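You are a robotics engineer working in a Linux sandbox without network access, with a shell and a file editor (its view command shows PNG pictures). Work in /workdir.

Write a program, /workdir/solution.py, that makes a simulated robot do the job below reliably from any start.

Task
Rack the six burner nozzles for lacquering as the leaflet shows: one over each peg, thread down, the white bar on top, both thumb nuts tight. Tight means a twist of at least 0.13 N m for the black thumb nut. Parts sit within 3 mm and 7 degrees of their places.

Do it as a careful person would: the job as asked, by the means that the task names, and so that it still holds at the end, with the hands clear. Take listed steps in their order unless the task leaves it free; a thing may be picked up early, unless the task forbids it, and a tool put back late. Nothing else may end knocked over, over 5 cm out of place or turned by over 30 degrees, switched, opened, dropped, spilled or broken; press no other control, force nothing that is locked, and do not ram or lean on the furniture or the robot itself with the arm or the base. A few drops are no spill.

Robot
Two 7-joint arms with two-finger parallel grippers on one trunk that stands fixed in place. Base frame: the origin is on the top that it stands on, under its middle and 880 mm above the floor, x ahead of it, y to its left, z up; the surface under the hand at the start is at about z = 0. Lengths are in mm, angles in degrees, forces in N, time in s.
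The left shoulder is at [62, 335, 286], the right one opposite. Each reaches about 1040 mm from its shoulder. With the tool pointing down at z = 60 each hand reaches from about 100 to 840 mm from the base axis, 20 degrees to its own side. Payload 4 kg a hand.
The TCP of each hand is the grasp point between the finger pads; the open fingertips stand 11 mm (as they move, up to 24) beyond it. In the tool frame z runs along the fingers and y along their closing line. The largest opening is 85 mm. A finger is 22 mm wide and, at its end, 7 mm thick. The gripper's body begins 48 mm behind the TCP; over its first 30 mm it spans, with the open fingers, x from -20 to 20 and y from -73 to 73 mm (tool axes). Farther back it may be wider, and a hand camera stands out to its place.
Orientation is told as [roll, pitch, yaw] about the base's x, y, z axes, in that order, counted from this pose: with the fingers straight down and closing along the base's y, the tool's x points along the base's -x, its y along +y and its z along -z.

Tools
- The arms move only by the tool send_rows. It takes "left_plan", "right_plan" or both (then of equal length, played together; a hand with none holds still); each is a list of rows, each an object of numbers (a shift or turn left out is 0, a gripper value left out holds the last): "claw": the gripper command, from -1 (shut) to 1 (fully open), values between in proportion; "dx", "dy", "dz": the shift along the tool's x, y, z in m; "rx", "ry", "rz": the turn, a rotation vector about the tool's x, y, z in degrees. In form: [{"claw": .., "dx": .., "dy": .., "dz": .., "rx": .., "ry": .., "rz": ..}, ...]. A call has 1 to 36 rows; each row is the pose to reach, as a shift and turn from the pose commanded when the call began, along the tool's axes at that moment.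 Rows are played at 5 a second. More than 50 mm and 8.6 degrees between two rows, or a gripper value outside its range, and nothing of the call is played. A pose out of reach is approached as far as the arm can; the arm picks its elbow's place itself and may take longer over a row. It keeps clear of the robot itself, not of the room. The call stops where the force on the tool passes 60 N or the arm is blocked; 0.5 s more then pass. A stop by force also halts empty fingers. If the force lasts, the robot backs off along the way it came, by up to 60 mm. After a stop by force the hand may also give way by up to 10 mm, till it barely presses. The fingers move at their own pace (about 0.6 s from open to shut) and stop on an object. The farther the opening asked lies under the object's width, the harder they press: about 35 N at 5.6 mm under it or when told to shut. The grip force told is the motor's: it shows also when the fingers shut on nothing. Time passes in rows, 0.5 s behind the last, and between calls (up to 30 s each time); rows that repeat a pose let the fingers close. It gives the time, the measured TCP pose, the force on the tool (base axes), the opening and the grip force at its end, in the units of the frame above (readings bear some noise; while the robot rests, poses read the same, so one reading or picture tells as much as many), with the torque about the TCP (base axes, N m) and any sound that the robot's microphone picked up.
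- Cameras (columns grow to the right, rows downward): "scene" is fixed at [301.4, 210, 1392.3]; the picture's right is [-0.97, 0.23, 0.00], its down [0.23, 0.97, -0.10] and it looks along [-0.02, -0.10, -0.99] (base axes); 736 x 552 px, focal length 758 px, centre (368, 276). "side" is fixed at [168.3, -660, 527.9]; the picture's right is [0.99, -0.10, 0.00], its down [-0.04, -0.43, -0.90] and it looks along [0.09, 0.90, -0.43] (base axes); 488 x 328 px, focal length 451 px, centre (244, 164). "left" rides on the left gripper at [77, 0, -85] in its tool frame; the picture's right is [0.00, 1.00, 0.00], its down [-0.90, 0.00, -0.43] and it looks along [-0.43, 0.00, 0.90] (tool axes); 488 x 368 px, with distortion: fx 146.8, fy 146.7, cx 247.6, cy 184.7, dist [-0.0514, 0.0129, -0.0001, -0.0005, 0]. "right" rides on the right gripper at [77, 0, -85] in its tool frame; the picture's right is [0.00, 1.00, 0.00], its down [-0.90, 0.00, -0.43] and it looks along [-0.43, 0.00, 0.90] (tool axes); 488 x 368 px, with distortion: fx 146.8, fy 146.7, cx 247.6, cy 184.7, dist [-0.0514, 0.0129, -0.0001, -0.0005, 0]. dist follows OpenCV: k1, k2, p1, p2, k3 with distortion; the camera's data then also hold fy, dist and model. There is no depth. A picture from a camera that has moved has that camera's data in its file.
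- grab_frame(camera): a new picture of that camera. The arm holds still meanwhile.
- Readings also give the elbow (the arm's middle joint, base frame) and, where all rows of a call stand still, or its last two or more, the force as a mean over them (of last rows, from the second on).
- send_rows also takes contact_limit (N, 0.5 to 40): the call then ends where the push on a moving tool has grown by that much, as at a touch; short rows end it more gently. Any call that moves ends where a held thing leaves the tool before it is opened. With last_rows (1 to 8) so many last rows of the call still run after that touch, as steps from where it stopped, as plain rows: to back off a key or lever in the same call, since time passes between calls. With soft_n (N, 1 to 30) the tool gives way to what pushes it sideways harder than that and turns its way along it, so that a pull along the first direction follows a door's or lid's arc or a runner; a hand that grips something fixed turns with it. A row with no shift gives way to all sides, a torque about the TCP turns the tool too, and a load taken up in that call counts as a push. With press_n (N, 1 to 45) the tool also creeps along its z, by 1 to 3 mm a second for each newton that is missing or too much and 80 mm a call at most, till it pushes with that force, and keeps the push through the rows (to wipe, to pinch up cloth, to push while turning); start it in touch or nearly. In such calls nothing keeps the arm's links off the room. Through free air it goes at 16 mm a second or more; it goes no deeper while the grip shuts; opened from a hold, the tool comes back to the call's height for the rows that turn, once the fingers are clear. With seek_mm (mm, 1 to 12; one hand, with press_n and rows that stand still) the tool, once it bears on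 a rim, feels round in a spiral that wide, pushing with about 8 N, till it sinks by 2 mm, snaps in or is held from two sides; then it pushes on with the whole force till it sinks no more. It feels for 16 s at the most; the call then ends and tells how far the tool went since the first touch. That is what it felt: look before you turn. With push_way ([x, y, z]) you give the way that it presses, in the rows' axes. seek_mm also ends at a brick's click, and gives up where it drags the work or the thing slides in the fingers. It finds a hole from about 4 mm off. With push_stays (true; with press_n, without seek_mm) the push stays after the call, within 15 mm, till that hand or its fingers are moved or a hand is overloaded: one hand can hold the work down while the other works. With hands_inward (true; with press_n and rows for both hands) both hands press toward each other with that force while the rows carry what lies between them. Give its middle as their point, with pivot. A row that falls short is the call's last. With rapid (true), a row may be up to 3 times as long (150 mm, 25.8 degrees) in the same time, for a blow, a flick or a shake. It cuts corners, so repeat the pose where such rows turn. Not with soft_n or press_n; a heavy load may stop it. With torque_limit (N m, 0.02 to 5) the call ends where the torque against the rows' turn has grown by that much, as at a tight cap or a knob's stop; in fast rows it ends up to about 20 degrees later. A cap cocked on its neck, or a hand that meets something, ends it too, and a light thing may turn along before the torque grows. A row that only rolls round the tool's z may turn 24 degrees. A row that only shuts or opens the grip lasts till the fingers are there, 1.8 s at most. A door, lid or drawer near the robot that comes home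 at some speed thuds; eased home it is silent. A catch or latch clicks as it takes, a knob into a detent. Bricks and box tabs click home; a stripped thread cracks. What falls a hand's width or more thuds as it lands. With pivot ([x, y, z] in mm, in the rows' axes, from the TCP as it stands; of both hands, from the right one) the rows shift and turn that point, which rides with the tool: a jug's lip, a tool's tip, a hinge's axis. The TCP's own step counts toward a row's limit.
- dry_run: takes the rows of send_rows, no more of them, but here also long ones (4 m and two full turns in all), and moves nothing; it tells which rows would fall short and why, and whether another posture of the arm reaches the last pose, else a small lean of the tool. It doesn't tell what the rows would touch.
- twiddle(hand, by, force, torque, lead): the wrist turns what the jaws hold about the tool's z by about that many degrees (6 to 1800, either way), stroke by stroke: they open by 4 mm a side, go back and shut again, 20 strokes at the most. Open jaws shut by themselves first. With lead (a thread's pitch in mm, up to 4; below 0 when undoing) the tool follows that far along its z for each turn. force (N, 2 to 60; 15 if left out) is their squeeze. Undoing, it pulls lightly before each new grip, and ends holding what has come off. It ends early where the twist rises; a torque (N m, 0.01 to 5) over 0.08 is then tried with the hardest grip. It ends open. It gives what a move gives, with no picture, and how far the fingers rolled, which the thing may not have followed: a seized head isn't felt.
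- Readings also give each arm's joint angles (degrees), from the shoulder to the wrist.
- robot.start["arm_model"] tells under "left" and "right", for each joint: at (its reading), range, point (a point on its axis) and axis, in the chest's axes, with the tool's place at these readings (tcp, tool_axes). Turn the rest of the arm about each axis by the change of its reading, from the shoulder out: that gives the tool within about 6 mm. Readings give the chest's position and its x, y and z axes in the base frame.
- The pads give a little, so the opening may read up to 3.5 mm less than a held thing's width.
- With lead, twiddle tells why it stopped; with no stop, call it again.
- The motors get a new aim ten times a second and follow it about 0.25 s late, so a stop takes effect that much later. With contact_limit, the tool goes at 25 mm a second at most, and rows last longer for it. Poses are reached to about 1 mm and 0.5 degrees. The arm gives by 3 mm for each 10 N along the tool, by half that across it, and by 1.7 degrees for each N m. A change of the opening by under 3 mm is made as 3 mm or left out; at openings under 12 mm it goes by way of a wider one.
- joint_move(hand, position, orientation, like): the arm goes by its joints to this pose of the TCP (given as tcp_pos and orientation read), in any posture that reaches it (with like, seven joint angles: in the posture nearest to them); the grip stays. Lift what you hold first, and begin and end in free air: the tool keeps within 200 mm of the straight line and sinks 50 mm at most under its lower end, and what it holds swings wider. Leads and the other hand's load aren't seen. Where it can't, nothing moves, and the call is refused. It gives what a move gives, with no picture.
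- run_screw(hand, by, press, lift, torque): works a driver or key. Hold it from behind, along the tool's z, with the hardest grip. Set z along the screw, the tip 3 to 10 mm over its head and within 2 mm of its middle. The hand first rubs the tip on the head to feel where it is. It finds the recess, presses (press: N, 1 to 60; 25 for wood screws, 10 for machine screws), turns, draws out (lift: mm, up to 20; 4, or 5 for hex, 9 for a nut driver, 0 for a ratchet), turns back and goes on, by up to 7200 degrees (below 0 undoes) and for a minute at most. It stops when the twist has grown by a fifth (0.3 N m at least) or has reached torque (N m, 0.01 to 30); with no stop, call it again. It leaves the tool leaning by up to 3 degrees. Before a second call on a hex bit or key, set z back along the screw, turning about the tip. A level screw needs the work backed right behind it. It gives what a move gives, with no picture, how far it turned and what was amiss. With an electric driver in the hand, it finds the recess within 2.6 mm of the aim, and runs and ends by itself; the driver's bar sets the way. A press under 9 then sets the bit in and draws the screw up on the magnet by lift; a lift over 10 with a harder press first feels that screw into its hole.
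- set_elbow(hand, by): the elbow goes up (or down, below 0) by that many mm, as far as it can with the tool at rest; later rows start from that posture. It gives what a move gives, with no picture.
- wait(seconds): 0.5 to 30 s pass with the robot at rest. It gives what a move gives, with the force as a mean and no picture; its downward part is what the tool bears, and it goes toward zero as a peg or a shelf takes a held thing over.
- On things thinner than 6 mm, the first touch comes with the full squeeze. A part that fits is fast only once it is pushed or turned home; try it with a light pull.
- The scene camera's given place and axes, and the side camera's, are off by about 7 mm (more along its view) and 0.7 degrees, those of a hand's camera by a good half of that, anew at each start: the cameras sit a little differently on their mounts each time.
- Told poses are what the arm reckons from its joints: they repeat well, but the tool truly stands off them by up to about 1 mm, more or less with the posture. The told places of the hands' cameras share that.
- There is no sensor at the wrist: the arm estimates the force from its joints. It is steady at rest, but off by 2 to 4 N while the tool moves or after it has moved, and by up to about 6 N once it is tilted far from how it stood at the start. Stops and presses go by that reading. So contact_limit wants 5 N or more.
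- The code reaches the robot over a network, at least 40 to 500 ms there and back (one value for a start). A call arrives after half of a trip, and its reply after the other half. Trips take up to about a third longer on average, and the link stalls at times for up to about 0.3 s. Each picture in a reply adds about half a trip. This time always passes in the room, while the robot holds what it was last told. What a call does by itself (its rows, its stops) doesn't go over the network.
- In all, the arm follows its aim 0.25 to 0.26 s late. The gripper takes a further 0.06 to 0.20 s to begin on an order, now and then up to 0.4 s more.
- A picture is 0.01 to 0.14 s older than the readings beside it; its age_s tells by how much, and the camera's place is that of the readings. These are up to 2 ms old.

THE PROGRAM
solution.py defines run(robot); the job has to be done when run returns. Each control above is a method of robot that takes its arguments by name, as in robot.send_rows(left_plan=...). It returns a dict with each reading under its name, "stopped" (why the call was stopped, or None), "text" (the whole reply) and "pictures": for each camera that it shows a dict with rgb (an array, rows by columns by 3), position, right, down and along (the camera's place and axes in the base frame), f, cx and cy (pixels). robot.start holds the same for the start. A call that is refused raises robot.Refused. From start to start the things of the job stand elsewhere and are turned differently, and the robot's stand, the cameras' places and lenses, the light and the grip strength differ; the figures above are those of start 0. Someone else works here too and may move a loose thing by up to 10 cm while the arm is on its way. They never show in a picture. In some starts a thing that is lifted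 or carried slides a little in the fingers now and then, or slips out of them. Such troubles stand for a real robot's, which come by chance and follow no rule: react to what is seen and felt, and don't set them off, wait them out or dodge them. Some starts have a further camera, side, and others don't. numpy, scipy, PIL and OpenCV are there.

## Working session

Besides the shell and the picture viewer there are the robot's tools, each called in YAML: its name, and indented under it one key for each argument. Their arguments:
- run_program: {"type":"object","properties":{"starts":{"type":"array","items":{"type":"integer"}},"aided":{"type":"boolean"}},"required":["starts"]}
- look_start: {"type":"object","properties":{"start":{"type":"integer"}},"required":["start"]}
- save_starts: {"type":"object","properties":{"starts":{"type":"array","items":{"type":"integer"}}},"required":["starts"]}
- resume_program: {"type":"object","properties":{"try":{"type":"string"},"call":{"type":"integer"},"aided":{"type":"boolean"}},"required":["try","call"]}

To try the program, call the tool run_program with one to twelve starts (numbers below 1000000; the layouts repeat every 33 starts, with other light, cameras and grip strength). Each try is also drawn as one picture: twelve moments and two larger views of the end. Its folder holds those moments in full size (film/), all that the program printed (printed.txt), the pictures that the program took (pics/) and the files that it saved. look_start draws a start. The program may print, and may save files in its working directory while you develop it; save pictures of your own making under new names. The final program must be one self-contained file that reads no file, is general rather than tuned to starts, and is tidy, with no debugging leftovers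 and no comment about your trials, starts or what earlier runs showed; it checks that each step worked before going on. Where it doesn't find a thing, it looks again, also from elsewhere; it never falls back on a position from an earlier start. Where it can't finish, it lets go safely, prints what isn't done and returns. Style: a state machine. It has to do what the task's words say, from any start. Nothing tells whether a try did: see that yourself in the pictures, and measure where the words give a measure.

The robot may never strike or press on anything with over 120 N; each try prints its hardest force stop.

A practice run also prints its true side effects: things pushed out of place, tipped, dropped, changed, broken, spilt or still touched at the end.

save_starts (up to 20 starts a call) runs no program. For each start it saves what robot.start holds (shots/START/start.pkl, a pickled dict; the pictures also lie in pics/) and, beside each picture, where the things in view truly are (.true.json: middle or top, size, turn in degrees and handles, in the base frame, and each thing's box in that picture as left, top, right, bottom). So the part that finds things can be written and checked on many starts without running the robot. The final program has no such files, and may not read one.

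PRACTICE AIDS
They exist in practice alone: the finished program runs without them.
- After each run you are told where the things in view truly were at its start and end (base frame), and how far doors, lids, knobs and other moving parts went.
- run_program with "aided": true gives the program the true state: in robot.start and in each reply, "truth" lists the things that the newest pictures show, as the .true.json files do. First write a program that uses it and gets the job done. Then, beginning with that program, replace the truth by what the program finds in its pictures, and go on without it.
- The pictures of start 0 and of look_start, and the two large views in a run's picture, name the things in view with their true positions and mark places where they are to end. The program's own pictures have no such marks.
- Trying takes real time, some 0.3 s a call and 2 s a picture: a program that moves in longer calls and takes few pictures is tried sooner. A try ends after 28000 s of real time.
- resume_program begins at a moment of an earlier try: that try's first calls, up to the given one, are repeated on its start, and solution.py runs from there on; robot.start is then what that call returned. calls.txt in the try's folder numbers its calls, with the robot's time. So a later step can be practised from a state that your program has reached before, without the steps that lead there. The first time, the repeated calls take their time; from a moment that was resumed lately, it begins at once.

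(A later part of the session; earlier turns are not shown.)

```bash
cd /workdir && cat src/a_geometry.py src/c_hand.py
```

```text
"""Rack six burner nozzles, lay the keeper bar on them and tighten both thumb nuts.

Lengths are in mm and angles in degrees, in the base frame. A tool pose is
[x, y, z, yaw, lean about x, lean about y]; a frame on the bench is [x, y, yaw].
"""
import collections
import functools
import itertools

import cv2
import numpy as np
from scipy import ndimage, optimize
from scipy.spatial.transform import Rotation

# The parts.
PLATE_SIZE, PLATE_TOP = (178.0, 60.0), 10.0
PEGS, PEG_TOP = (55.0, 33.0, 11.0, -11.0, -33.0, -55.0), 28.0
STUDS, STUD_TOP = (78.0, -78.0), 66.0
NOZZLE_WIDTH, NOZZLE_HEIGHT, NOZZLE_BORE = 16.0, 34.0, 5.3
BAR_SIZE, BAR_THICKNESS, BAR_HOLE = (176.0, 20.0), 8.0, 3.5
BAR_TOP_ON_BOARD, BAR_TOP_ON_RACK = 27.0, 52.5
BOARD_SIZE, BOARD_TOP = (180.0, 100.0), 9.0
NUT_WIDTH, NUT_HEIGHT, NUT_BORE, NUT_PITCH = 22.0, 16.0, 2.7, 1.0
NUT_HUB_WIDTH, NUT_HUB_HEIGHT = 12.0, 6.0
NOZZLE_TOP_ON_RACK, NUT_TOP_AT_FIRST = 44.5, 74.5
BAR_RESTS = ((-55.0, -25.0), (55.0, -25.0))
# A fallen part is turned over by its tumble angle. A nut that leans on its hub or lies on its side settles upright from it.
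Part = collections.namedtuple("Part", "name length width tumble")
NOZZLE = Part("nozzle", NOZZLE_HEIGHT, NOZZLE_WIDTH, 90.0)
NUT = Part("nut", NUT_HEIGHT, NUT_WIDTH, 72.0)
BAR = Part("bar", *BAR_SIZE, None)

# The hand.
CAMERA = (77.0, 0.0, -85.0)
LAST_FREE_ROW = 196
TRAVEL_HEIGHT, CLEAR_HEIGHT = 125.0, 220.0
FINGER_TIP, FINGER_CORNER = (0.0, 0.0, 24.0), (-11.0, 0.0, 24.0)
# Corners of the hand in its tool frame: camera, knuckles, the box opposite the camera and the wrist.
HAND_OUTLINE = np.array([(x, side * y, z) for side in (-1, 1) for x, y, z in (
    (97, 0, -80), (97, 22, -80), (97, 22, -125), (60, 42, -80), (20, 64, -48), (-20, 64, -48), (-40, 35, -85),
    (-53, 20, -85), (-53, 0, -85), (-53, 20, -125), (-35, 35, -180), (-35, 35, -240), (-35, 35, -300))], float)
# Where the top of each part lies in the tool frame while it is held, and where along the rack its plate is taken.
NOZZLE_GRIP, BAR_GRIP, NUT_GRIP, NUT_TURNING_GRIP = (0, 0, 10.0), (0, 0, 15.0), (0, 0, 15.0), (0, 0, 14.0)
PLATE_GRIP = 45.0
NUT_TILT = 36.0

# The arms.
RIGHT_SHOULDER, LEFT_SHOULDER = (60.0, -330.0), (60.0, 330.0)
UPRIGHT_REACH, SHOULDER_GAP = 716.0, 124.0

# The work.
SURVEY_STATIONS = ((50, -85), (50, -190), (50, -295), (-70, -295), (-70, -190), (-70, -85), (-190, -85), (-190, -190),
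                   (-190, -295))
FREE_TURN = 2100.0
SEATING_TWIST, FINAL_TWIST = 0.18, 0.27
MOST_SETBACKS = 12


# ---------------------------------------------------------------- geometry

def heading(yaw):
    return np.array([np.cos(np.radians(yaw)), np.sin(np.radians(yaw))])


def wrap(angle, period=360.0):
    return (angle + period / 2) % period - period / 2


def from_frame(frame, points):
    """Points (2-D or 3-D) given in a frame on the bench, in the base frame."""
    out = np.array(points, float)
    out[..., :2] = out[..., :2] @ np.array([heading(frame[2]), heading(frame[2] + 90)]) + frame[:2]
    return out


def to_frame(frame, points):
    out = np.array(points, float)
    out[..., :2] = (out[..., :2] - frame[:2]) @ np.array([heading(frame[2]), heading(frame[2] + 90)]).T
    return out


def pose(xy, z, yaw, lean=(0.0, 0.0)):
    return np.array([xy[0], xy[1], z, yaw, lean[0], lean[1]], float)


def at_height(tool, z):
    return pose(tool, z, tool[3], tool[4:])


def lean_toward(direction, angle):
    """The lean that takes the wrist toward this compass direction."""
    return angle * heading(direction + 90)


def tool_axes(tool):
    turn = Rotation.from_rotvec([tool[4], tool[5], 0], degrees=True) * Rotation.from_euler("z", tool[3], degrees=True)
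    return turn.as_matrix() @ np.diag([-1.0, 1.0, -1.0])


def from_tool(tool, points):
    return np.asarray(points, float) @ tool_axes(tool).T + tool[:3]


def to_tool(tool, points):
    return (np.asarray(points, float) - tool[:3]) @ tool_axes(tool)


def tool_for(place, yaw, tilt, held=(0.0, 0.0, 0.0)):
    """The pose that brings a point of the tool frame to a place. The tilt leans the wrist away from the camera."""
    tool = pose(place, place[2], yaw, lean_toward(yaw, tilt))
    tool[:3] = from_tool(tool, -np.asarray(held))
    return tool


def camera_over(xy, z, yaw, tilt=0.0):
    """The pose with the TCP at height z and the hand camera right above xy."""
    return at_height(tool_for([xy[0], xy[1], 0], yaw, tilt, CAMERA), z)


def box_distance(points, centre, half_size):
    """How far 2-D points lie outside a box; below 0 inside it."""
    outside = np.abs(points - centre) - half_size
    return np.linalg.norm(np.maximum(outside, 0), axis=-1) + np.minimum(outside.max(axis=-1), 0)


def grid(frame, half_size, step, z):
    """Points of a level grid round a frame: columns run along its x, rows along its y."""
    x, y = (step * np.arange(-round(half / step), round(half / step) + 1) for half in half_size)
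    return from_frame(frame, np.dstack([*np.meshgrid(x, y), np.full((len(y), len(x)), z)]))


# ------------------------------------------------------------------ motion

class Setback(Exception):
    """A step didn't work, and the job has to take stock."""


class Hand:
    """One arm. Rows count from the pose last commanded, so that pose is kept as aim."""

    def __init__(self, robot, side):
        self.robot, self.side = robot, side
        self.reply = robot.wait(seconds=0.5)
        self.mount = np.zeros(6)
        self.aim = np.zeros(6)
        self.trust_reading()

    def reading(self, name):
        return np.array(self.reply[f"{self.side}_{name}"], float)

    @property
    def width(self):
        return float(self.reading("gripper_width"))

    @property
    def measured(self):
        turn = Rotation.from_euler("xyz", self.reading("orientation"), degrees=True)
        up = turn.apply([0, 0, 1])
        lean = lean_toward(np.degrees(np.arctan2(up[1], up[0])), np.degrees(np.arctan2(np.hypot(*up[:2]), up[2])))
        yaw = (Rotation.from_rotvec([*lean, 0], degrees=True).inv() * turn).as_rotvec(degrees=True)[2]
        return np.array([*self.reading("tcp_pos"), self.aim[3] + wrap(yaw - self.aim[3]), *lean])

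    def trust_reading(self):
        self.aim, self.variance, self.turns = self.measured, 0.3, 1

    def correct_aim(self, origin):
        """Let the arm settle, and average the scatter of single landings out of the aim."""
        if np.linalg.norm(self.measured - self.aim) > 2.5:
            self.reply = self.robot.wait(seconds=0.5)
            note("settle", self.measured - self.aim)
        error, moved = self.measured - self.aim, self.aim - origin
        if np.linalg.norm(moved[:3]) > 1.5:
            self.variance += (0.0015 * np.linalg.norm(moved[:3])) ** 2
            gain = self.variance / (self.variance + 0.14)
            self.aim[:3] += gain * error[:3]
            self.variance *= 1 - gain
        if np.linalg.norm(moved[3:]) > 1:
            self.turns = min(self.turns + 1, 8)
            self.aim[3:] += error[3:] / self.turns

    def spread(self, path, step, turn):
        """Poses from the aim along a path, at most a step and a turn apart."""
        poses, last = [], self.aim
        for goal in path:
            change = goal - last
            count = int(np.ceil(max(np.linalg.norm(change[:3]) / step, np.linalg.norm(change[3:]) / turn, 1)))
            poses += [last + change * (i + 1) / count for i in range(count)]
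            last = goal
        return poses

    def rows(self, poses, width=None):
        axes, rows, last = tool_axes(self.aim), [], np.zeros(3)
        for tool in poses:
            turn = Rotation.from_matrix(axes.T @ tool_axes(tool)).as_rotvec(degrees=True)
            if np.linalg.norm(turn - last) > 180:
                turn *= 1 - 360 / np.linalg.norm(turn)
            values = [*to_tool(self.aim, tool[:3]) / 1000, *turn] + ([] if width is None else [width / 42.5 - 1])
            rows.append(dict(zip(("dx", "dy", "dz", "rx", "ry", "rz", "claw"), map(float, values))))
            last = turn
        return {f"{self.side}_plan": rows}

    def reaches(self, *path):
        try:
            return "every row is in reach" in self.robot.dry_run(**self.rows(self.spread(path, 100, 30)))["text"]
        except self.robot.Refused:
            return False

    def move(self, *path, width=None, step=40.0, turn=8.0, touching=False, **options):
        """Go along a path; returns why the robot stopped short, or None."""
        poses = self.spread(path, step, turn)
        for first in range(0, len(poses), 36):
            origin, part = self.aim, poses[first:first + 36]
            self.reply = self.robot.send_rows(**self.rows(part, width), **options)
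            self.aim = part[-1].copy()
            if self.reply["stopped"]:
                self.aim = origin
                fine = np.array([origin] + self.spread(part, 0.1, 0.2))
                gaps = fine - self.measured
                gaps[:, 3] = wrap(gaps[:, 3])
                self.aim = fine[np.linalg.norm(gaps, axis=1).argmin()]
            astray = "out of reach" in self.reply["text"] or np.linalg.norm(self.measured - self.aim) > 10
            if astray or "press_n" in options:
                self.trust_reading()
            elif not (touching or self.reply["stopped"]):
                self.correct_aim(origin)
            if self.reply["stopped"] or (astray and "press_n" not in options):
                return self.reply["stopped"] or "a pose was out of reach"
        return None

    def go(self, *path, **options):
        """Move through free air."""
        stop = self.move(*path, **options)
        if stop:
            raise Setback(stop)

    def grip(self, width):
        self.move(self.aim, width=width)
        return self.width

    def lower(self, z, step=4.0, limit=8.0):
        """Go down gently, to this height or to the first touch; returns why it stopped short, or None."""
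        return self.move(at_height(self.aim, z), step=step, touching=True, contact_limit=limit)

    @property
    def laden(self):
        return self.reading("grasp_force") > 5 and self.width > 5

    def touch_down(self, z):
        """Go down until the fingers, or what they hold, touch what is expected at about this height."""
        self.go(at_height(self.aim, min(self.aim[2], z + 82)))
        if not self.lower(z + 12, 5):
            self.lower(z - 5, 1.5, 6)

    def feel_in(self, radius):
        """Press straight down and feel round for the fit."""
        self.move(self.aim, self.aim, self.aim, press_n=8, seek_mm=radius, push_way=(-tool_axes(self.aim)[2]).tolist())

    def rise(self, z=TRAVEL_HEIGHT, step=25.0):
        if self.aim[2] < z - 1:
            self.go(at_height(self.aim, z), step=step)

    def screw(self, angle, twist):
        """One stroke on a nut: (how far it went, whether it reached the twist)."""
        self.reply = self.robot.twiddle(hand=self.side, by=float(angle), force=15, torque=twist, lead=NUT_PITCH)
        self.aim[3] -= self.reply["fingers rolled"]
        self.trust_reading()
        stop = self.reply["stopped"]
        if stop and "twist" not in stop:
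            raise Setback(stop)
        return self.reply["fingers rolled"], bool(stop)

    def look(self):
        return View(self.robot.grab_frame(camera=self.side)["pictures"][self.side], self.measured, self.mount)
```

```bash
cd /workdir && cat src/b_vision.py
```

```text
# ------------------------------------------------------------------ vision

class View:
    """A picture of a hand camera. The mount is that camera's shift and turn off its told place."""

    def __init__(self, picture, tool, mount):
        self.tool = tool
        colour = picture["rgb"].astype(np.float32)
        self.grey = colour.mean(axis=2)
        self.log = np.log(colour + 15)
        self.told_position = np.array(picture["position"], float)
        left, _, right = np.linalg.svd(np.column_stack([picture["right"], picture["down"], picture["along"]]))
        self.told_axes = left @ right
        self.focal = np.array([picture["f"], picture.get("fy", picture["f"])], float)
        self.centre = np.array([picture["cx"], picture["cy"]]) - 0.5
        self.distortion = np.array(picture.get("dist", np.zeros(5)), float)
        self.remount(mount)

    def remount(self, mount):
        self.position = self.told_position + self.told_axes @ mount[:3]
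        self.axes = self.told_axes @ Rotation.from_rotvec(mount[3:], degrees=True).as_matrix()

    @property
    def lightness(self):
        return self.log.mean(axis=2)

    @property
    def blueness(self):
        return self.log[..., 2] - self.log[..., 0]

    def slope(self):
        return np.hypot(*np.gradient(cv2.GaussianBlur(self.lightness, (0, 0), 1.3)))

    def tone(self):
        """The log colour over that of the mat, which is the smoothest thing in the picture."""
        log = cv2.GaussianBlur(self.log, (0, 0), 0.8)
        rough = cv2.dilate(self.slope, np.ones((9, 9)))[:LAST_FREE_ROW]
        return log - np.median(log[np.nonzero(rough <= np.percentile(rough, 25))], axis=0)

    def not_mat(self):
        mask = np.max([ramp(self.tone[..., 0] - self.tone[..., 1], 0.04, 0.12), ramp(self.tone.mean(axis=2), 0.3, 0.55),
                       ramp(self.slope, 0.05, 0.13)], axis=0)
        return cv2.morphologyEx(mask, cv2.MORPH_CLOSE, cv2.getStructuringElement(cv2.MORPH_ELLIPSE, (7, 7)))

    def likeness(self, part):
        """How well each pixel fits the part's colour: the bar is white, a nut black and a nozzle anything but white."""
        light, warm = self.tone.mean(axis=2), self.tone[..., 0] - self.tone[..., 2]
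        if part is BAR:
            return ramp(light, 0.35, 0.6)
        if part is NUT:
            return self.not_mat * ramp(light, 0.7, 0.45) * ramp(warm, 0.25, 0.1)
        return self.not_mat * (1 - ramp(light, 0.35, 0.6) * ramp(warm, 0.2, 0.05))

    def project(self, points):
        local = (np.asarray(points, float) - self.position) @ self.axes
        x, y = (np.clip(local[..., i] / np.maximum(local[..., 2], 1e-3), -4, 4) for i in (0, 1))
        k1, k2, p1, p2, k3 = self.distortion
        r = x * x + y * y
        gain = 1 + r * (k1 + r * (k2 + r * k3))
        bent = [x * gain + 2 * p1 * x * y + p2 * (r + 2 * x * x), y * gain + p1 * (r + 2 * y * y) + 2 * p2 * x * y]
        return np.stack(bent, axis=-1) * self.focal + self.centre

    def slant(self, points):
        """Tangent of the angle off the vertical under which the points are seen."""
        offset = np.asarray(points) - self.position
        return np.hypot(offset[..., 0], offset[..., 1]) / np.maximum(-offset[..., 2], 1)

    def sample(self, points, image, between_fingers=False):
        """The image at a 2-D array of points, and which of them are in sight."""
        u, v = np.moveaxis(self.project(points).astype(np.float32), -1, 0)
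        last_row = image.shape[0] - 2 if between_fingers else LAST_FREE_ROW
        seen = (u > 1) & (u < image.shape[1] - 2) & (v > 1) & (v < last_row)
        return cv2.remap(image, u, v, cv2.INTER_LINEAR, borderMode=cv2.BORDER_REPLICATE), seen


def ramp(values, zero, one):
    return np.clip((values - zero) / (one - zero), 0, 1)


def peaks(score, least, spacing):
    """Indices of the local maxima of a map, best first."""
    found = np.argwhere((score > least) & (score == ndimage.maximum_filter(score, spacing)))
    return sorted(map(tuple, found), key=lambda index: -score[index])


def search_rectangle(view, image, size, z):
    """The level rectangle of this size that stands out best from its surroundings: (score, frame)."""
    step, best = 2.0, (-1.0, None)
    radius = 1.3 * (view.position[2] - z)
    plan, seen = view.sample(grid([*view.position[:2], 0], (radius, radius), step, z), image)
    seen = ndimage.minimum_filter(seen, 5).astype(np.float32)
    middle = len(plan) // 2
    half = [round(side / step / 2) for side in size]
    for yaw in np.arange(-90.0, 90.0, 2.5):
        turn = cv2.getRotationMatrix2D((middle, middle), yaw, 1)
        turned, valid = (cv2.warpAffine(layer, turn, plan.shape) for layer in (plan, seen))
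        sides = []
        for axis, reach, window in ((0, half[1], (2 * half[0] - 3, 1)), (1, half[0], (1, 2 * half[1] - 3))):
            rise = np.clip((np.roll(turned, -2, axis) - np.roll(turned, 2, axis)) / 0.4, -1, 1) * valid
            rise = cv2.blur(rise, window)
            sides += [np.roll(rise, reach, axis), -np.roll(rise, -reach, axis)]
        score = (np.min(sides, axis=0) + np.mean(sides, axis=0)) / 2
        if score.max() > best[0]:
            row, column = np.unravel_index(cv2.blur(score, (3, 3)).argmax(), score.shape)
            centre = from_frame([*view.position[:2], yaw], step * np.array([column - middle, row - middle]))
            best = (float(score.max()), np.array([*centre, yaw]))
    return best


def strongest_rise(profiles, offsets, smoothing):
    """For each row of samples, the offset at which it rises most steeply and that slope."""
    slope = ndimage.gaussian_filter1d(profiles, smoothing, axis=1, order=1, mode="nearest") / (offsets[1] - offsets[0])
    top, height = slope.argmax(axis=1), slope.max(axis=1)
    weight = np.maximum(slope - 0.5 * height[:, None], 0)
    run = np.cumsum(weight == 0, axis=1)
    weight = weight * (run == run[np.arange(len(run)), top][:, None]) + 1e-9
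    return weight @ offsets / weight.sum(axis=1), height


def robust_solve(matrix, values, scale, damping):
    """Damped least squares that discounts outliers: (solution, residuals)."""
    weight = np.ones(len(values))
    for _ in range(8):
        weighted = matrix * weight[:, None]
        solution = np.linalg.solve(weighted.T @ matrix + np.diag(damping), weighted.T @ values)
        residuals = values - matrix @ solution
        weight = 1 / (1 + (residuals / scale) ** 2)
    return solution, residuals


def fit_rectangle(view, frame, size, z, reaches=(6, 3, 2.5), ridge=0.0):
    """Fit the outline of a light rectangle: (frame, share of it that was found, its excess in size).

    The middle of both short sides is left out over a half width of ridge.
    """
    along = np.linspace(4 - size[0] / 2, size[0] / 2 - 4, 30)
    across = np.linspace(ridge + 1, size[1] / 2 - 4, 5)
    rim = [(x, s * size[1] / 2, z, 0, s, 0) for s in (-1, 1) for x in along]
    rim += [(s * size[0] / 2, t * y, z, s, 0, 0) for s in (-1, 1) for t in (-1, 1) for y in across]
    points, normals = np.hsplit(np.array(rim), 2)
    lever = np.radians(points[:, 0] * normals[:, 1] - points[:, 1] * normals[:, 0])
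    matrix = np.column_stack([normals[:, :2], lever, np.ones(len(points))])
    frame = np.array(frame, float)
    for reach in reaches:
        offsets = np.arange(-reach - 1, reach + 1.01, 0.2)
        profiles, seen = view.sample(from_frame(frame, points[:, None] + offsets[:, None] * normals[:, None]), view.grey)
        shift, slope = strongest_rise(-profiles, offsets, 3)
        seen = seen.all(axis=1)
        use = seen & (slope > 5)
        if use.sum() < 20:
            return frame, 0.0, 0.0
        change, residuals = robust_solve(matrix[use], shift[use], reach / 10, [0.01] * 4)
        frame = np.array([*from_frame(frame, change[:2]), frame[2] + change[2]])
    return frame, np.sum(np.abs(residuals) < 0.6) / seen.sum(), change[3]


def fit_circle(view, centre, radius, reach=2.5, image=None):
    """Fit a level circle that is darker inside than outside: (centre, radius, scatter)."""
    centre = np.array(centre, float)
    spokes = np.column_stack([heading(np.arange(0, 360, 15)).T, np.zeros(24)])
    radii = np.arange(max(radius - reach - 1, 0), radius + reach, 0.1)
    matrix = np.column_stack([spokes[:, :2], np.ones(24)])
    for _ in range(4):
        profiles, _ = view.sample(centre + radii[:, None] * spokes[:, None], view.grey if image is None else image, True)
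        found, _ = strongest_rise(profiles, radii, 5)
        change, residuals = robust_solve(matrix, found, 0.3, [1e-6] * 3)
        centre[:2] += change[:2]
    return centre, change[2], np.median(np.abs(residuals))


def band_mean(plan, step, inner, outer):
    """The mean of a plan between two radii round each of its points."""
    span = round(outer / step) + 1
    radius = np.hypot(*np.mgrid[-span:span + 1, -span:span + 1]) * step
    kernel = 1.0 * ((radius >= inner) & (radius <= outer))
    return cv2.filter2D(plan, -1, kernel / kernel.sum())


def ring_contrast(plan, step, inner, outer):
    """By how much a ring of radius outer is lighter, on its darker half, than the band inner within it."""
    span = round((outer + 2) / step)
    y, x = np.mgrid[-span:span + 1, -span:span + 1] * step
    radius, angle = np.hypot(x, y), np.arctan2(y, x)
    kernels = [np.exp(4 * np.cos(angle - k * np.pi / 4) - (radius - outer) ** 2) for k in range(8)]
    sectors = [cv2.filter2D(plan, -1, kernel / kernel.sum()) for kernel in kernels]
    return np.log((np.sort(sectors, axis=0)[:4].mean(axis=0) + 10) / (band_mean(plan, step, *inner) + 10))


def bore_score(view, points, step, between_fingers=False):
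    """How much each point of a grid looks like a nozzle's dark bore in its thin, bright rim, and where it is in sight."""
    plan, seen = view.sample(points, view.grey, between_fingers)
    seen = ndimage.minimum_filter(seen, round(15 / step))
    score = ring_contrast(plan, step, (0, 3.7), 6.6)
    if not between_fingers:
        thin = np.log((band_mean(plan, step, 6.0, 7.6) + 10) / (band_mean(plan, step, 8.4, 10.0) + 10))
        score *= np.clip(1 + 4 * thin, 0, 1)
    return score * seen, seen


def locate_bore(view, near, radius):
    """The nozzle bore that shows best within a radius of a point, at the point's height: (centre, score)."""
    points = grid([near[0], near[1], 0], (radius + 10, radius + 10), 0.5, near[2])
    score, _ = bore_score(view, points, 0.5, True)
    score[np.linalg.norm(points - near, axis=2) > radius] = -1
    best = np.unravel_index(score.argmax(), score.shape)
    centre, _, scatter = fit_circle(view, points[best], NOZZLE_BORE)
    sharp = scatter < 0.4 and np.linalg.norm(centre - points[best]) < 2
    return centre if sharp else points[best], float(score[best])


def calibrate(views):
    """The camera mount under which the bores seen from different places and yaws coincide, or None."""
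    owners, rays = [], []
    for index, view in enumerate(views):
        points = grid([*view.position[:2], 0], (200, 200), 1.0, NOZZLE_HEIGHT)
        score = bore_score(view, points, 1.0)[0] * (view.slant(points) < 1.1)
        for peak in peaks(score, 0.6, 13)[:8]:
            centre, radius, scatter = fit_circle(view, points[peak], NOZZLE_BORE)
            if scatter < 0.3 and abs(radius - NOZZLE_BORE) < 1.2:
                owners.append(index)
                rays.append((centre - view.position) @ view.axes)
    if len(rays) < 10:
        return None
    owners, rays = np.array(owners), np.array(rays)
    axes = np.array([views[index].told_axes for index in owners])
    positions = np.array([views[index].told_position for index in owners])
    first, second = np.nonzero(owners[:, None] < owners)

    def gaps(trial):
        origin = positions + axes @ trial[:3]
        way = np.einsum("nij,nj->ni", axes, Rotation.from_rotvec(trial[3:], degrees=True).apply(rays))
        spots = origin[:, :2] + way[:, :2] * (NOZZLE_HEIGHT - origin[:, 2:]) / way[:, 2:]
        return spots[first] - spots[second]

    def refined(trial):
        for gate in (6.0, 3.0, 1.5):
            same = np.linalg.norm(gaps(trial), axis=1) < gate
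            trial = optimize.least_squares(lambda x: np.r_[gaps(x)[same].ravel(), x[:3] / 20, x[3:] / 2], trial,
                                           loss="cauchy", f_scale=gate / 5).x
        return trial

    def agreement(trial, scale):
        return np.exp(-np.sum(gaps(trial) ** 2, axis=1) / scale ** 2).sum()

    trials = [np.r_[shift, 0, 0, 0] for shift in itertools.product(np.arange(-18.0, 19, 3), repeat=3)]
    trials = sorted(trials, key=lambda trial: -agreement(trial, 4.0))[:6]
    mount = max(map(refined, trials), key=lambda trial: agreement(trial, 1.0))
    note("agreement", len(rays), agreement(mount, 1.0), agreement(mount, 8.0))
    return mount if agreement(mount, 1.0) > max(12, 0.5 * agreement(mount, 8.0)) else None


def find_bores(views, frame, half_size):
    """Places where the views agree on a bore at a standing nozzle's height, best first: [(xy, score)]."""
    points = grid(frame, half_size, 1.0, NOZZLE_HEIGHT)
    total, weights = 0.0, 0.4
    for view in views:
        score, seen = bore_score(view, points, 1.0)
        weight = seen * np.exp(-(view.slant(points) / 0.8) ** 2)
        total, weights = total + weight * score, weights + weight
    score = total / weights
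    return [(points[peak][:2], float(score[peak])) for peak in peaks(score, 0.45, 15)]


class Clutter:
    """What stands high enough on the mat to be in the fingers' way, carved out of several views."""

    def __init__(self, views):
        self.views = views

    def obstacles(self, xy, radius=60, heights=(15, 21), step=1.5):
        """Points round xy that no view shows to be free at these heights."""
        solid = True
        for z in heights:
            points, belief = grid([xy[0], xy[1], 0], (radius, radius), step, z), 1.0
            for view in self.views:
                taken, seen = view.sample(points, view.not_mat)
                belief = belief * np.where(seen & (view.slant(points) < 1.1), 0.25 + 0.75 * taken, 1)
            solid = solid & (belief > 0.3)
        return points[solid][:, :2]


def newness(pairs, points, part, vacated=0.0):
    """How much each point of a grid shows the part's colour where the first view of each pair shows something else.

    Where vacated is 1 the colour alone counts.
    """
    total, weights = 0.0, 0.05
    for old, new in pairs:
        (was, seen), (now, still_seen) = old.sample(points, old.tone), new.sample(points, new.tone)
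        seen &= still_seen
        if seen.any():
            now = now - np.median((now - was)[seen], axis=0)
            change = np.maximum(now - cv2.dilate(was, None), cv2.erode(was, None) - now).max(axis=2)
            found = new.sample(points, new.likeness(part))[0] * np.maximum(ramp(change, 0.04, 0.2), vacated)
            weight = seen * np.exp(-(new.slant(points) / 0.8) ** 2)
            total, weights = total + weight * found, weights + weight
    return total / weights


def find_patch(plan, step, part, allowed):
    """Where the outline of a lying part best covers a patch of a plan: (score, index of its middle, turn from the plan's x)."""
    size = (part.length, part.width)
    offsets, best = grid([0, 0, 0], [max(size) / 2 + 12] * 2, step, 0)[..., :2], (-1.0, (0, 0), 0)
    for yaw in range(0, 180, 4):
        gap = box_distance(to_frame([0, 0, yaw], offsets), 0, np.divide(size, 2))
        inside, border = ramp(gap, 2, -2), ramp(gap, 0, 3) * ramp(gap, 8, 5)
        score = cv2.filter2D(plan, -1, inside / inside.sum() - 0.7 * border / border.sum()) * allowed
        best = max(best, (float(score.max()), np.unravel_index(score.argmax(), score.shape), yaw))
    return best


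def locate_fallen_nozzle(view, near, radius):
    """A nozzle alone on the mat within a radius of a point: (score, frame, contrast between its ends).

    The frame's x points away from the darker end, which is the thread.
    """
    points = grid([*near[:2], 0], (radius + 20, radius + 20), 1.0, NOZZLE_WIDTH / 2)
    plan, seen = view.sample(points, view.not_mat)
    plan = cv2.morphologyEx(plan * seen, cv2.MORPH_CLOSE, cv2.getStructuringElement(cv2.MORPH_ELLIPSE, (15, 15)))
    score, index, yaw = find_patch(plan, 1.0, NOZZLE, np.linalg.norm(points[..., :2] - near[:2], axis=2) < radius)
    frame = np.r_[points[index][:2], yaw]
    plan = view.sample(grid(frame, (16, 5), 1.0, 12), view.lightness)[0]
    contrast = plan[:, -3:].mean() - plan[:, :3].mean()
    return score, frame + [0, 0, 180 * (contrast < 0)], abs(contrast)


def edge_directions(image, faint):
    """The sharp edges of an image, as the cosine and sine of twice their direction; slopes below faint fade out."""
    dy, dx = np.gradient(cv2.GaussianBlur(image, (0, 0), 1) - cv2.GaussianBlur(image, (0, 0), 5))
    return np.array([dx * dx - dy * dy, 2 * dx * dy]) / (dx * dx + dy * dy + faint ** 2)


def sketch_nut(tilt, yaw):
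    """A nut seen from above, at two pixels a mm, whose top is tilted toward this yaw."""
    def ring(radius, height):
        points = radius * heading(np.arange(0, 360, 15)).T * [heading(tilt)[0], 1] + [height * heading(tilt)[1], 0]
        return np.int32(16 * (32 + 2 * from_frame([0, 0, yaw], points)))

    image, top = np.zeros((65, 65), np.float32), NUT_HEIGHT / 2
    hub = [ring(NUT_HUB_WIDTH / 2, height) for height in (-top, NUT_HUB_HEIGHT - top)]
    head = [ring(NUT_WIDTH / 2, height) for height in (NUT_HUB_HEIGHT - top, top)]
    cv2.fillConvexPoly(image, cv2.convexHull(np.vstack(hub)), 1, shift=4)
    cv2.fillConvexPoly(image, cv2.convexHull(np.vstack(head)), 2, shift=4)
    cv2.polylines(image, np.stack(head, axis=1)[6:19], False, 1.6, shift=4)
    cv2.fillConvexPoly(image, head[1] if tilt <= 90 else hub[0], 1, shift=4)
    return cv2.fillConvexPoly(image, ring(NUT_BORE, top), -1, shift=4)


def locate_fallen_nut(view, near, radius):
    """A nut in any position of rest within a radius of a point: (score, frame with its x toward the top, tilt)."""
    points = grid([*near[:2], 0], (radius + 16, radius + 16), 0.5, 12)
    edges = edge_directions(view.sample(points, view.lightness)[0], 0.02)
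    allowed, found = np.linalg.norm(points[..., :2] - near[:2], axis=2) < radius, []
    for tilt, yaw in [(0, 0), (180, 0), *itertools.product((55, 90), range(0, 360, 6))]:
        model = edge_directions(sketch_nut(tilt, yaw), 0.15)
        score = sum(cv2.filter2D(edges[i], -1, model[i]) for i in (0, 1)) / np.linalg.norm(model) * allowed
        found.append((score.max(), *points[np.unravel_index(score.argmax(), score.shape)][:2], yaw, tilt))
    score, x, y, yaw, tilt = max(found)
    return score, np.array([x, y, yaw]), tilt


def nut_score(view, points, step, between_fingers=False):
    """How much each point of a grid looks like the black bore in a nut's even, dark top, and where it is in sight."""
    plan, seen = view.sample(points, view.grey, between_fingers)
    seen = ndimage.minimum_filter(seen, round(15 / step))
    return np.minimum(ring_contrast(plan, step, (0, 1.8), 5.0), ring_contrast(plan, step, (0, 1.8), 8.0)) * seen, seen


def locate_nut(view, near, radius):
    """The nut's bore that shows best within a radius of a point, at the point's height: (centre, score)."""
    points = grid([near[0], near[1], 0], (radius + 12, radius + 12), 0.5, near[2])
    score, _ = nut_score(view, points, 0.5, True)
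    score[np.linalg.norm(points - near, axis=2) > radius] = -1
    best = np.unravel_index(score.argmax(), score.shape)
    centre, _, scatter = fit_circle(view, points[best], NUT_BORE)
    sharp = scatter < 0.5 and np.linalg.norm(centre - points[best]) < 1.5
    return centre if sharp else points[best], float(score[best])


def find_nuts(view, points, step):
    """The tops of the nuts that lie flat at the height of a grid of points, best first."""
    score, _ = nut_score(view, points, step)
    note("nuts", [np.r_[points[peak][:2], score[peak]] for peak in peaks(score, 0.6, round(40 / step))])
    return [points[peak] for peak in peaks(score, 1.25, round(40 / step))]


def shows_nozzle(view, rack, x):
    """Whether a brown nozzle, rather than a pale peg or the white bar, shows against the plate at x."""
    peg = [(x + along, across, 35) for along in (-2, 0, 2) for across in range(-6, 7)]
    plate = [(along, across, PLATE_TOP) for along in range(-60, 61, 10) for across in (-22, 22)]
    blue = [np.median(view.sample(from_frame(rack, [points]), view.log)[0][..., 2]) for points in (plate, peg)]
    note("shade", blue[0] - blue[1])
    return blue[0] - blue[1] > 0.44
```

```bash
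cd /workdir && sed -n 1,380p src/d_job.py
```

```text
# ----------------------------------------------------------------- the job

class Bench:
    """Where the rack and the parts board are, and how the working hand gets about between the tall things."""

    def __init__(self, hand):
        self.hand = hand
        self.rack = self.board = self.clutter = None
        self.first_views, self.pairs = [], []
        self.calibrated = False

    def intrusion(self, poses):
        """How deep the hand gets into the room of the cleaner, behind the board, or of the leaflet, beside it."""
        corners = np.array([from_tool(tool, HAND_OUTLINE) for tool in poses])
        x, y, z = np.moveaxis(to_frame(self.board, corners), -1, 0)
        cleaner = np.min([x + 80, y - 68, 255 - z], axis=0)
        leaflet = np.min([x - 110 - 0.75 * z, 245 - z], axis=0)
        return max(cleaner.max(), leaflet.max(), 0)

    def route(self, goal, then):
        """A clear way to the goal from which the arm also reaches the poses that follow, or None."""
        hand, here = self.hand, self.hand.aim
        if self.intrusion([goal, *then]) > 0:
            return None
        out, back = (np.r_[from_frame(self.board, np.minimum(to_frame(self.board, end[:2]), (60, -50))), end[2:]]
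                     for end in (here, goal))
        hub = [*from_frame(self.board, [-50, -130]), max(here[2], goal[2])]
        ways = [[goal], [np.r_[here[:3], goal[3:]], goal], [np.r_[goal[:3], here[3:]], goal],
                [(here + goal) / 2 + [45, 0, 0, 0, 0, 0], goal], [out, back, goal],
                [np.r_[hub, here[3:]], np.r_[hub, goal[3:]], goal]]
        allowed = self.intrusion([here])
        return next((way for way in ways if self.intrusion(hand.spread([*way, *then], 15, 8)) <= allowed
                     and hand.reaches(*way, *then)), None)

    def travel(self, plans, width=None):
        """Go to the first pose of the first plan (a list of poses) that can be carried out; returns it, or None."""
        for plan in plans:
            way = self.route(plan[0], plan[1:])
            if way:
                self.hand.go(*way, width=width, step=14 if self.hand.laden else 40)
                return plan
        return None

    def hover(self, goals, z, what, width=None, onward=0.0):
        """Go to height z over the first of the goals that is in reach, with a step onward from it; returns that goal."""
        plan = self.travel([[at_height(goal, z), goal, goal + onward] for goal in goals], width)
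        if plan is None:
            raise Setback(f"{what} is out of reach")
        return plan[1]

    def look_at(self, xy, z, yaw, period=45):
        """A view from right above xy, or None where the hand can't get there."""
        plans = [[camera_over(xy, z, turned, tilt)] for turned in wrist_yaws(yaw, period)[:5] for tilt in (0, 12)]
        return self.hand.look() if self.travel(plans) else None

    def find_fixtures(self):
        """Find the rack and the parts board from high above."""
        best = {}
        self.hand.rise(280, 40)
        for xy in ((300, 130), (280, 0), (300, 290), (220, 130)):
            self.hand.move(camera_over(xy, 280, -90))
            view = self.hand.look()
            for name, image, size, z in (("rack", view.lightness, PLATE_SIZE, PLATE_TOP),
                                         ("board", view.blueness, BOARD_SIZE, BOARD_TOP)):
                found = search_rectangle(view, image, size, z)
                note("find " + name, *found)
                best[name] = max(best.get(name, found), found, key=lambda entry: entry[0])
            if min(score for score, _ in best.values()) > 0.65:
                break
        if min(score for score, _ in best.values()) < 0.45:
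            raise Setback("the rack or the parts board wasn't found")
        self.rack = facing_right(best["rack"][1])
        self.board = best["board"][1] if self.board is None else self.board

    def measure_rack(self, yaw=None):
        """Bring the rack's frame up to date, and return the view that it was measured in."""
        for _ in range(3):
            view = self.look_at(self.rack, TRAVEL_HEIGHT, self.rack[2] if yaw is None else yaw, 90)
            if view is None:
                break
            frame, share, excess = fit_rectangle(view, self.rack, PLATE_SIZE, PLATE_TOP, ridge=14)
            note("rack", frame, share, excess)
            if share > 0.6 and abs(excess) < 1.5:
                self.rack = frame
                return view
            score, frame = search_rectangle(view, view.lightness, PLATE_SIZE, PLATE_TOP)
            if score > 0.5:
                self.rack = facing_right(frame)
            else:
                self.find_fixtures()
        raise Setback("the rack couldn't be measured")

    def first_survey(self):
        """Photograph the bench from a ring of places, and calibrate the camera on the nozzles' bores."""
        offset = np.array([-25, -30]) * (len(self.first_views) // 7 % 2)
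        views = [self.look_at(from_frame(self.board, offset + xy), (140, 115)[i % 2], -200 + 28 * i)
                 for i, xy in enumerate(SURVEY_STATIONS)]
        self.first_views = self.first_views[-9:] + [view for view in views if view]
        mount = calibrate(self.first_views)
        if mount is None:
            raise Setback("too few nozzles were seen to calibrate the camera")
        note("mount", mount)
        self.hand.mount, self.calibrated = mount, True
        for view in self.first_views:
            view.remount(mount)
        view = self.look_at(from_frame(self.board, [0, -25]), TRAVEL_HEIGHT, self.board[2] - 90)
        self.first_views += [view, self.measure_rack()] if view else [self.measure_rack()]

    def survey(self):
        """Photograph the bench, each time from the same places, and return the views."""
        if self.calibrated:
            self.pairs = [(view, self.hand.look()) for view in self.first_views if self.travel([[view.tool]])]
            note("pairs", len(self.pairs))
        else:
            self.first_survey()
            self.pairs = [(view, view) for view in self.first_views]
        self.clutter = Clutter([view for _, view in self.pairs])
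        view = min(self.clutter.views, key=lambda view: view.slant([*self.board[:2], BOARD_TOP]))
        score, frame = search_rectangle(view, view.blueness, BOARD_SIZE, BOARD_TOP)
        self.board = frame if score > 0.6 else self.board
        note("board", self.board, score)
        return self.clutter.views

    def obstacles(self, clutter, xy, radius, heights, step):
        """Points round xy where things reach these heights, and those of the rack and the board unless xy is on them."""
        blocks = [(frame, half) for frame, half in ((self.rack, np.divide(PLATE_SIZE, 2)), (self.board, np.divide(BOARD_SIZE, 2) + 5))
                  if step > 2 or box_distance(to_frame(frame, xy[:2]), 0, half) > 0] + [(self.rack, (84, 9))]
        points = np.concatenate([clutter.obstacles(xy, radius, heights, step),
                                 *(grid(frame, half, step, 0).reshape(-1, 3)[:, :2] for frame, half in blocks)])
        return points[np.abs(points - xy[:2]).max(axis=1) <= radius]

    def stray_grips(self, frame, part, tips):
        """Different upright grips on a part that lies along a frame, those with the most room first: [(pose, opening)]."""
        lasting = Clutter([view for pair in self.pairs for view in pair])
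        obstacles = self.obstacles(lasting, frame, 70, (3, 7), 1.5) if tips < 10 else np.empty((0, 2))
        row = grid(self.rack, (88, 11), 2.0, 0).reshape(-1, 3)[:, :2]
        shifts = list(itertools.product((0, -22, 22, -44, 44) if part is BAR else (0, -5, 5, -10, 10), (0, -2, 2)))
        options, grips = [], []
        for yaw in wrist_yaws(frame[2], 180 if part is BAR else 15):
            along, across = np.abs(heading(yaw - frame[2]))
            width = 24 if part is NUT else part.width * along + part.length * across
            for slack, shift in itertools.product((14, 8), shifts):
                xy = from_frame([*frame[:2], yaw], shift)
                gaps, row_gaps = (box_distance(np.abs(to_frame([*xy, yaw], points)), (0, (width + slack) / 2 + 4.5), (11, 4.5))
                                  for points in (obstacles, row))
                cost = np.sum(ramp(gaps, 3, -4) ** 2) + 150 * (tips < 40) * ramp(row_gaps.min(), 3, 0)
                cost += np.sqrt(5 * np.abs(shift)).sum() - slack + abs(yaw + 110) / 60 + 12 * across + 40 * along * across
                options.append((cost, tool_for([*xy, tips], yaw, 0, FINGER_TIP), width + slack))
        for cost, grip, opening in sorted(options, key=lambda entry: entry[0]):
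            if self.intrusion([grip]) == 0 and all(np.linalg.norm(grip[:2] - other[:2]) > 7 or abs(wrap(grip[3] - other[3], 180)) > 20
                                                   for other, _ in grips):
                grips.append((grip, opening))
                if len(grips) < 4: note("grips", cost, grip[3] - frame[2], to_frame(frame, grip[:2]), opening)
        return grips

    def find_clearing(self):
        """A frame on the bare mat with room for the hand to lean far over along its x."""
        middle = from_frame(self.board, (-200, -180))
        low, high = (self.obstacles(self.clutter, middle, 380, heights, 5.0) for heights in ((3, 7), (22, 28)))

        def cost(frame):
            near = ramp(np.linalg.norm(low - frame[:2], axis=1), 85, 25) ** 2
            lane = ramp(box_distance(to_frame(frame, high), (80, 0), (85, 55)), 15, -25) ** 2
            return 3 * near.sum() + lane.sum() / 10 + np.linalg.norm(frame[:2] - middle) / 40

        spots = grid([*middle, self.board[2]], (200, 140), 20, 0).reshape(-1, 3)[:, :2]
        frames = [np.r_[xy, yaw] for xy in spots for yaw in (-60, -30, 0) if xy[0] > 115 and xy[1] > -130]
        frames.sort(key=cost)
        for frame in frames[:40]:
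            paths = [tumble_path(frame + error, NOZZLE) for error in ((-8, 8, 12), (-8, -8, -12))]
            if all(self.route(camera_over(frame, TRAVEL_HEIGHT, frame[2]), path) for path in paths):
                note("clearing", frame, cost(frame), cost(frames[0]), to_frame(self.board, frame[:2]))
                return frame
        raise Setback("there is no room to stand a part up")

    def roomy_yaws(self, obstacles, xy, opening, yaw):
        """Yaws for a grip on something round: those with room for the fingers and near to this yaw first."""
        obstacles = obstacles[np.linalg.norm(obstacles - xy[:2], axis=1) > opening / 2]

        def cost(turned):
            gaps = box_distance(np.abs(to_frame([*xy[:2], turned], obstacles)), (0, opening / 2 + 6), (11, 7))
            return np.sum(np.clip(1 - gaps / 6, 0, 1.5) ** 2) + abs(turned - yaw) / 15

        return sorted(wrist_yaws(yaw, 15), key=cost)

    def roomier_place(self):
        """The nearest frame to which the rack can be slid so that the hand gets to all of it."""
        obstacles = self.clutter.obstacles(self.rack, 200, (3, 7))
        obstacles = obstacles[box_distance(to_frame(self.rack, obstacles), 0, np.divide(PLATE_SIZE, 2)) > 7]

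        def cost(frame):
            hit = False
            for share in (0.25, 0.5, 0.75, 1.0):
                local = to_frame(self.rack + share * (frame - self.rack), obstacles)
                hit = hit | (box_distance(local, 0, np.divide(PLATE_SIZE, 2)) < 3) | (box_distance(local, (PLATE_GRIP, 0), (11, 46)) < 0)
            return effort(frame) + hit.sum() / 4 - 5 * min(elbow_room(frame, STUDS + PEGS) - 4, 0)

        def effort(frame):
            return np.linalg.norm(frame - self.rack)

        frames = [self.rack + change for change in itertools.product(range(-40, 61, 4), range(-100, 21, 4), range(-24, 25, 4))]
        frames = sorted(frames, key=lambda frame: effort(frame) - 5 * min(elbow_room(frame, STUDS + PEGS) - 4, 0))
        best = min(frames[:800], key=cost)
        note("shift", self.rack, best - self.rack, cost(best), effort(best), elbow_room(best, STUDS + PEGS))
        return best


def tumble_path(frame, part):
    """The poses that take a part lying at a frame, raise the end that points along its x, and set it down again.

    The hand leans along the x as it grips, turns half round in the air and leans the same way as it lets go.
    """
    tilt, corner = part.tumble / 2 + 5, from_frame(frame, [2, 0])
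    grip = tool_for([*corner, 1], frame[2], tilt, FINGER_CORNER)
    goal = tool_for([*corner, part.length / 2 + 2], frame[2] - 180, tilt - part.tumble, FINGER_CORNER)
    return [at_height(grip, 80), grip, at_height(grip, 65), at_height(goal, 65), goal]


def wrist_yaws(yaw, period):
    """The yaws in the wrist's range that equal this one up to a period, nearest to it first."""
    return sorted((y for y in yaw + period * np.arange(-24, 25) if -290 < y < 50), key=lambda y: abs(y - yaw))


def facing_right(frame):
    return np.array([*frame[:2], wrap(frame[2] + 90, 180) - 90])


def elbow_room(rack, spots):
    """The margin by which the upright right hand gets to these spots along the rack, past the left arm's foot."""
    points = from_frame(rack, [(x, 0) for x in spots])
    return min(UPRIGHT_REACH - np.linalg.norm(points - RIGHT_SHOULDER, axis=1).max(),
               np.linalg.norm(points - LEFT_SHOULDER, axis=1).min() - SHOULDER_GAP)


class Job:
    """The state machine: each state is a method that returns the next state, or None at the end."""

    def __init__(self, robot):
        self.hand, self.other = Hand(robot, "right"), Hand(robot, "left")
        self.bench = Bench(self.hand)
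        self.nozzles, self.tried_standing, self.tried_lying = [], [], []
        self.bar_on = self.shifted = False
        self.free_pegs, self.bare_studs, self.loose_nuts = list(PEGS), list(STUDS), list(STUDS)
        self.turned = dict.fromkeys(STUDS, 0.0)
        self.source = self.held = self.held_as_seen = self.opening = None
        self.nut = self.stray = self.lying = self.clearing = self.rack_home = None
        self.stray_top = self.rounds = self.setbacks = 0

    def left_to_do(self):
        return ", ".join(text for text, due in (
            (f"{len(self.free_pegs)} peg(s) without a nozzle", self.free_pegs), ("the bar is not on", not self.bar_on),
            (f"{len(self.bare_studs)} nut(s) not on", self.bare_studs),
            (f"{len(self.loose_nuts)} nut(s) not tight", self.loose_nuts)) if due)

    # ---- handling

    def grasp(self, grip, what):
        """Come down to a grip and shut the fingers; returns their opening."""
        hand = self.hand
        self.opening = hand.width
        hand.go(at_height(grip, min(hand.aim[2], grip[2] + 36)))
        hand.lower(grip[2], 5)
        if hand.measured[2] > grip[2] + 2.5:
            raise Setback(f"the fingers met something beside {what}")
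        self.source = grip
        return hand.grip(0)

    def take(self, grip, width, what):
        if abs(self.grasp(grip, what) - width) > 2.2:
            raise Setback(f"the fingers missed {what}")

    def take_low(self, grip):
        """Grip the fallen part with the fingertips just clear of what it lies on; returns whether they hold it."""
        hand = self.hand
        self.opening = hand.width
        hand.touch_down(grip[2])
        self.source = at_height(grip, hand.measured[2] + 1)
        hand.go(at_height(grip, self.source[2] + 3), self.source)
        note("low grip", self.source[2] - grip[2], hand.measured - self.source)
        holds = hand.grip(0) > (6 if self.stray is BAR else 14)
        note("low width", hand.width)
        if not holds:
            self.release()
            hand.rise(110)
        return holds

    def lies_hub_up(self, top, grip):
        """A shallow grip tells the narrow hub of a nut that has turned over from its head."""
        width = self.grasp(tool_for(top - [0, 0, 4.5], grip[3], NUT_TILT, FINGER_CORNER), "a nut")
        note("probe", width)
        self.release()
        self.hand.rise(grip[2] + 20)
        return width < NUT_WIDTH - 4

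    def set_down(self, goal):
        self.hand.touch_down(goal[2])
        note("set down", self.hand.measured - goal, self.hand.reading("force"), self.hand.width)
        self.release()
        self.hand.rise(80, 15)

    def check_held(self, width, what):
        if abs(self.hand.width - width) > 3:
            raise Setback(f"{what} left the fingers")

    def fit_on(self, goal, slack, width, what, step=3.0):
        """Lower the held part to its goal, feeling for the fit where it stops more than the slack short, and let it go."""
        hand, z = self.hand, goal[2]
        hand.lower(z - 1, step)
        note("fit", what, hand.measured[2] - z, hand.reading("force"))
        if hand.measured[2] > z + slack:
            hand.lower(z - 1, 1.5, 6)
            note("push", what, hand.measured[2] - z, hand.reading("force"))
        for radius in (2.5, 4):
            self.check_held(width, what)
            if hand.measured[2] > z + slack:
                hand.feel_in(radius)
                note("seek", what, hand.measured - goal, hand.reading("force"), hand.reply["stopped"])
        self.check_held(width, what)
        if hand.measured[2] > z + slack or np.linalg.norm((hand.measured - goal)[:2]) > 4.5:
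            raise Setback(f"{what} didn't go on")
        self.release()

    def release(self):
        self.hand.grip(self.opening)
        self.source = None

    @property
    def tilt(self):
        """The tilt with which the held part was taken."""
        return self.source[4:] @ heading(self.source[3] + 90)

    def slide_rack(self, end):
        """Take the rack by its plate and slide it to this frame."""
        bench, hand = self.bench, self.hand
        grip, goal = (pose(from_frame(frame, [PLATE_GRIP, 0]), 21, frame[2]) for frame in (bench.rack, end))
        if not bench.travel([[at_height(grip, 105), grip, goal, at_height(goal, 105)]], PLATE_SIZE[1] + 9):
            raise Setback("the rack's plate is out of reach")
        self.take(grip, PLATE_SIZE[1], "the rack")
        hand.move(goal, step=4, turn=2, touching=True, contact_limit=15)
        self.release()
        bench.rack = np.r_[from_frame([*hand.aim[:2], hand.aim[3]], [-PLATE_GRIP, 0]), hand.aim[3]]
        hand.rise(105)

    def search_for(self, part):
        self.stray = part
        self.bench.survey()
        return self.find_stray

    # ---- states

    def park_other_arm(self):
        self.other.move(at_height(self.other.aim, max(400, self.other.aim[2])), pose((150, 720), 400, 40))
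        return self.choose_step

    def choose_step(self):
        if self.bench.rack is None:
            return self.find_fixtures
        if self.free_pegs and not self.nozzles:
            return self.find_nozzles
        if not self.shifted and elbow_room(self.bench.rack, self.free_pegs[:1] or STUDS) < 0:
            return self.shift_rack
        if self.free_pegs:
            return self.pick_nozzle
        if not self.bar_on:
            return self.pick_bar
        if any(self.turned[x] < FREE_TURN for x in self.loose_nuts if x not in self.bare_studs):
            return self.run_nut_down
        if self.bare_studs:
            return self.find_nut
        if self.loose_nuts:
            return self.tighten_nut
        return self.withdraw if self.rack_home is None else self.return_rack

    def regroup(self):
        """After a setback: put back what is still held, and get the hand clear."""
        hand = self.hand
        self.nozzles = []
        if self.source is not None:
```

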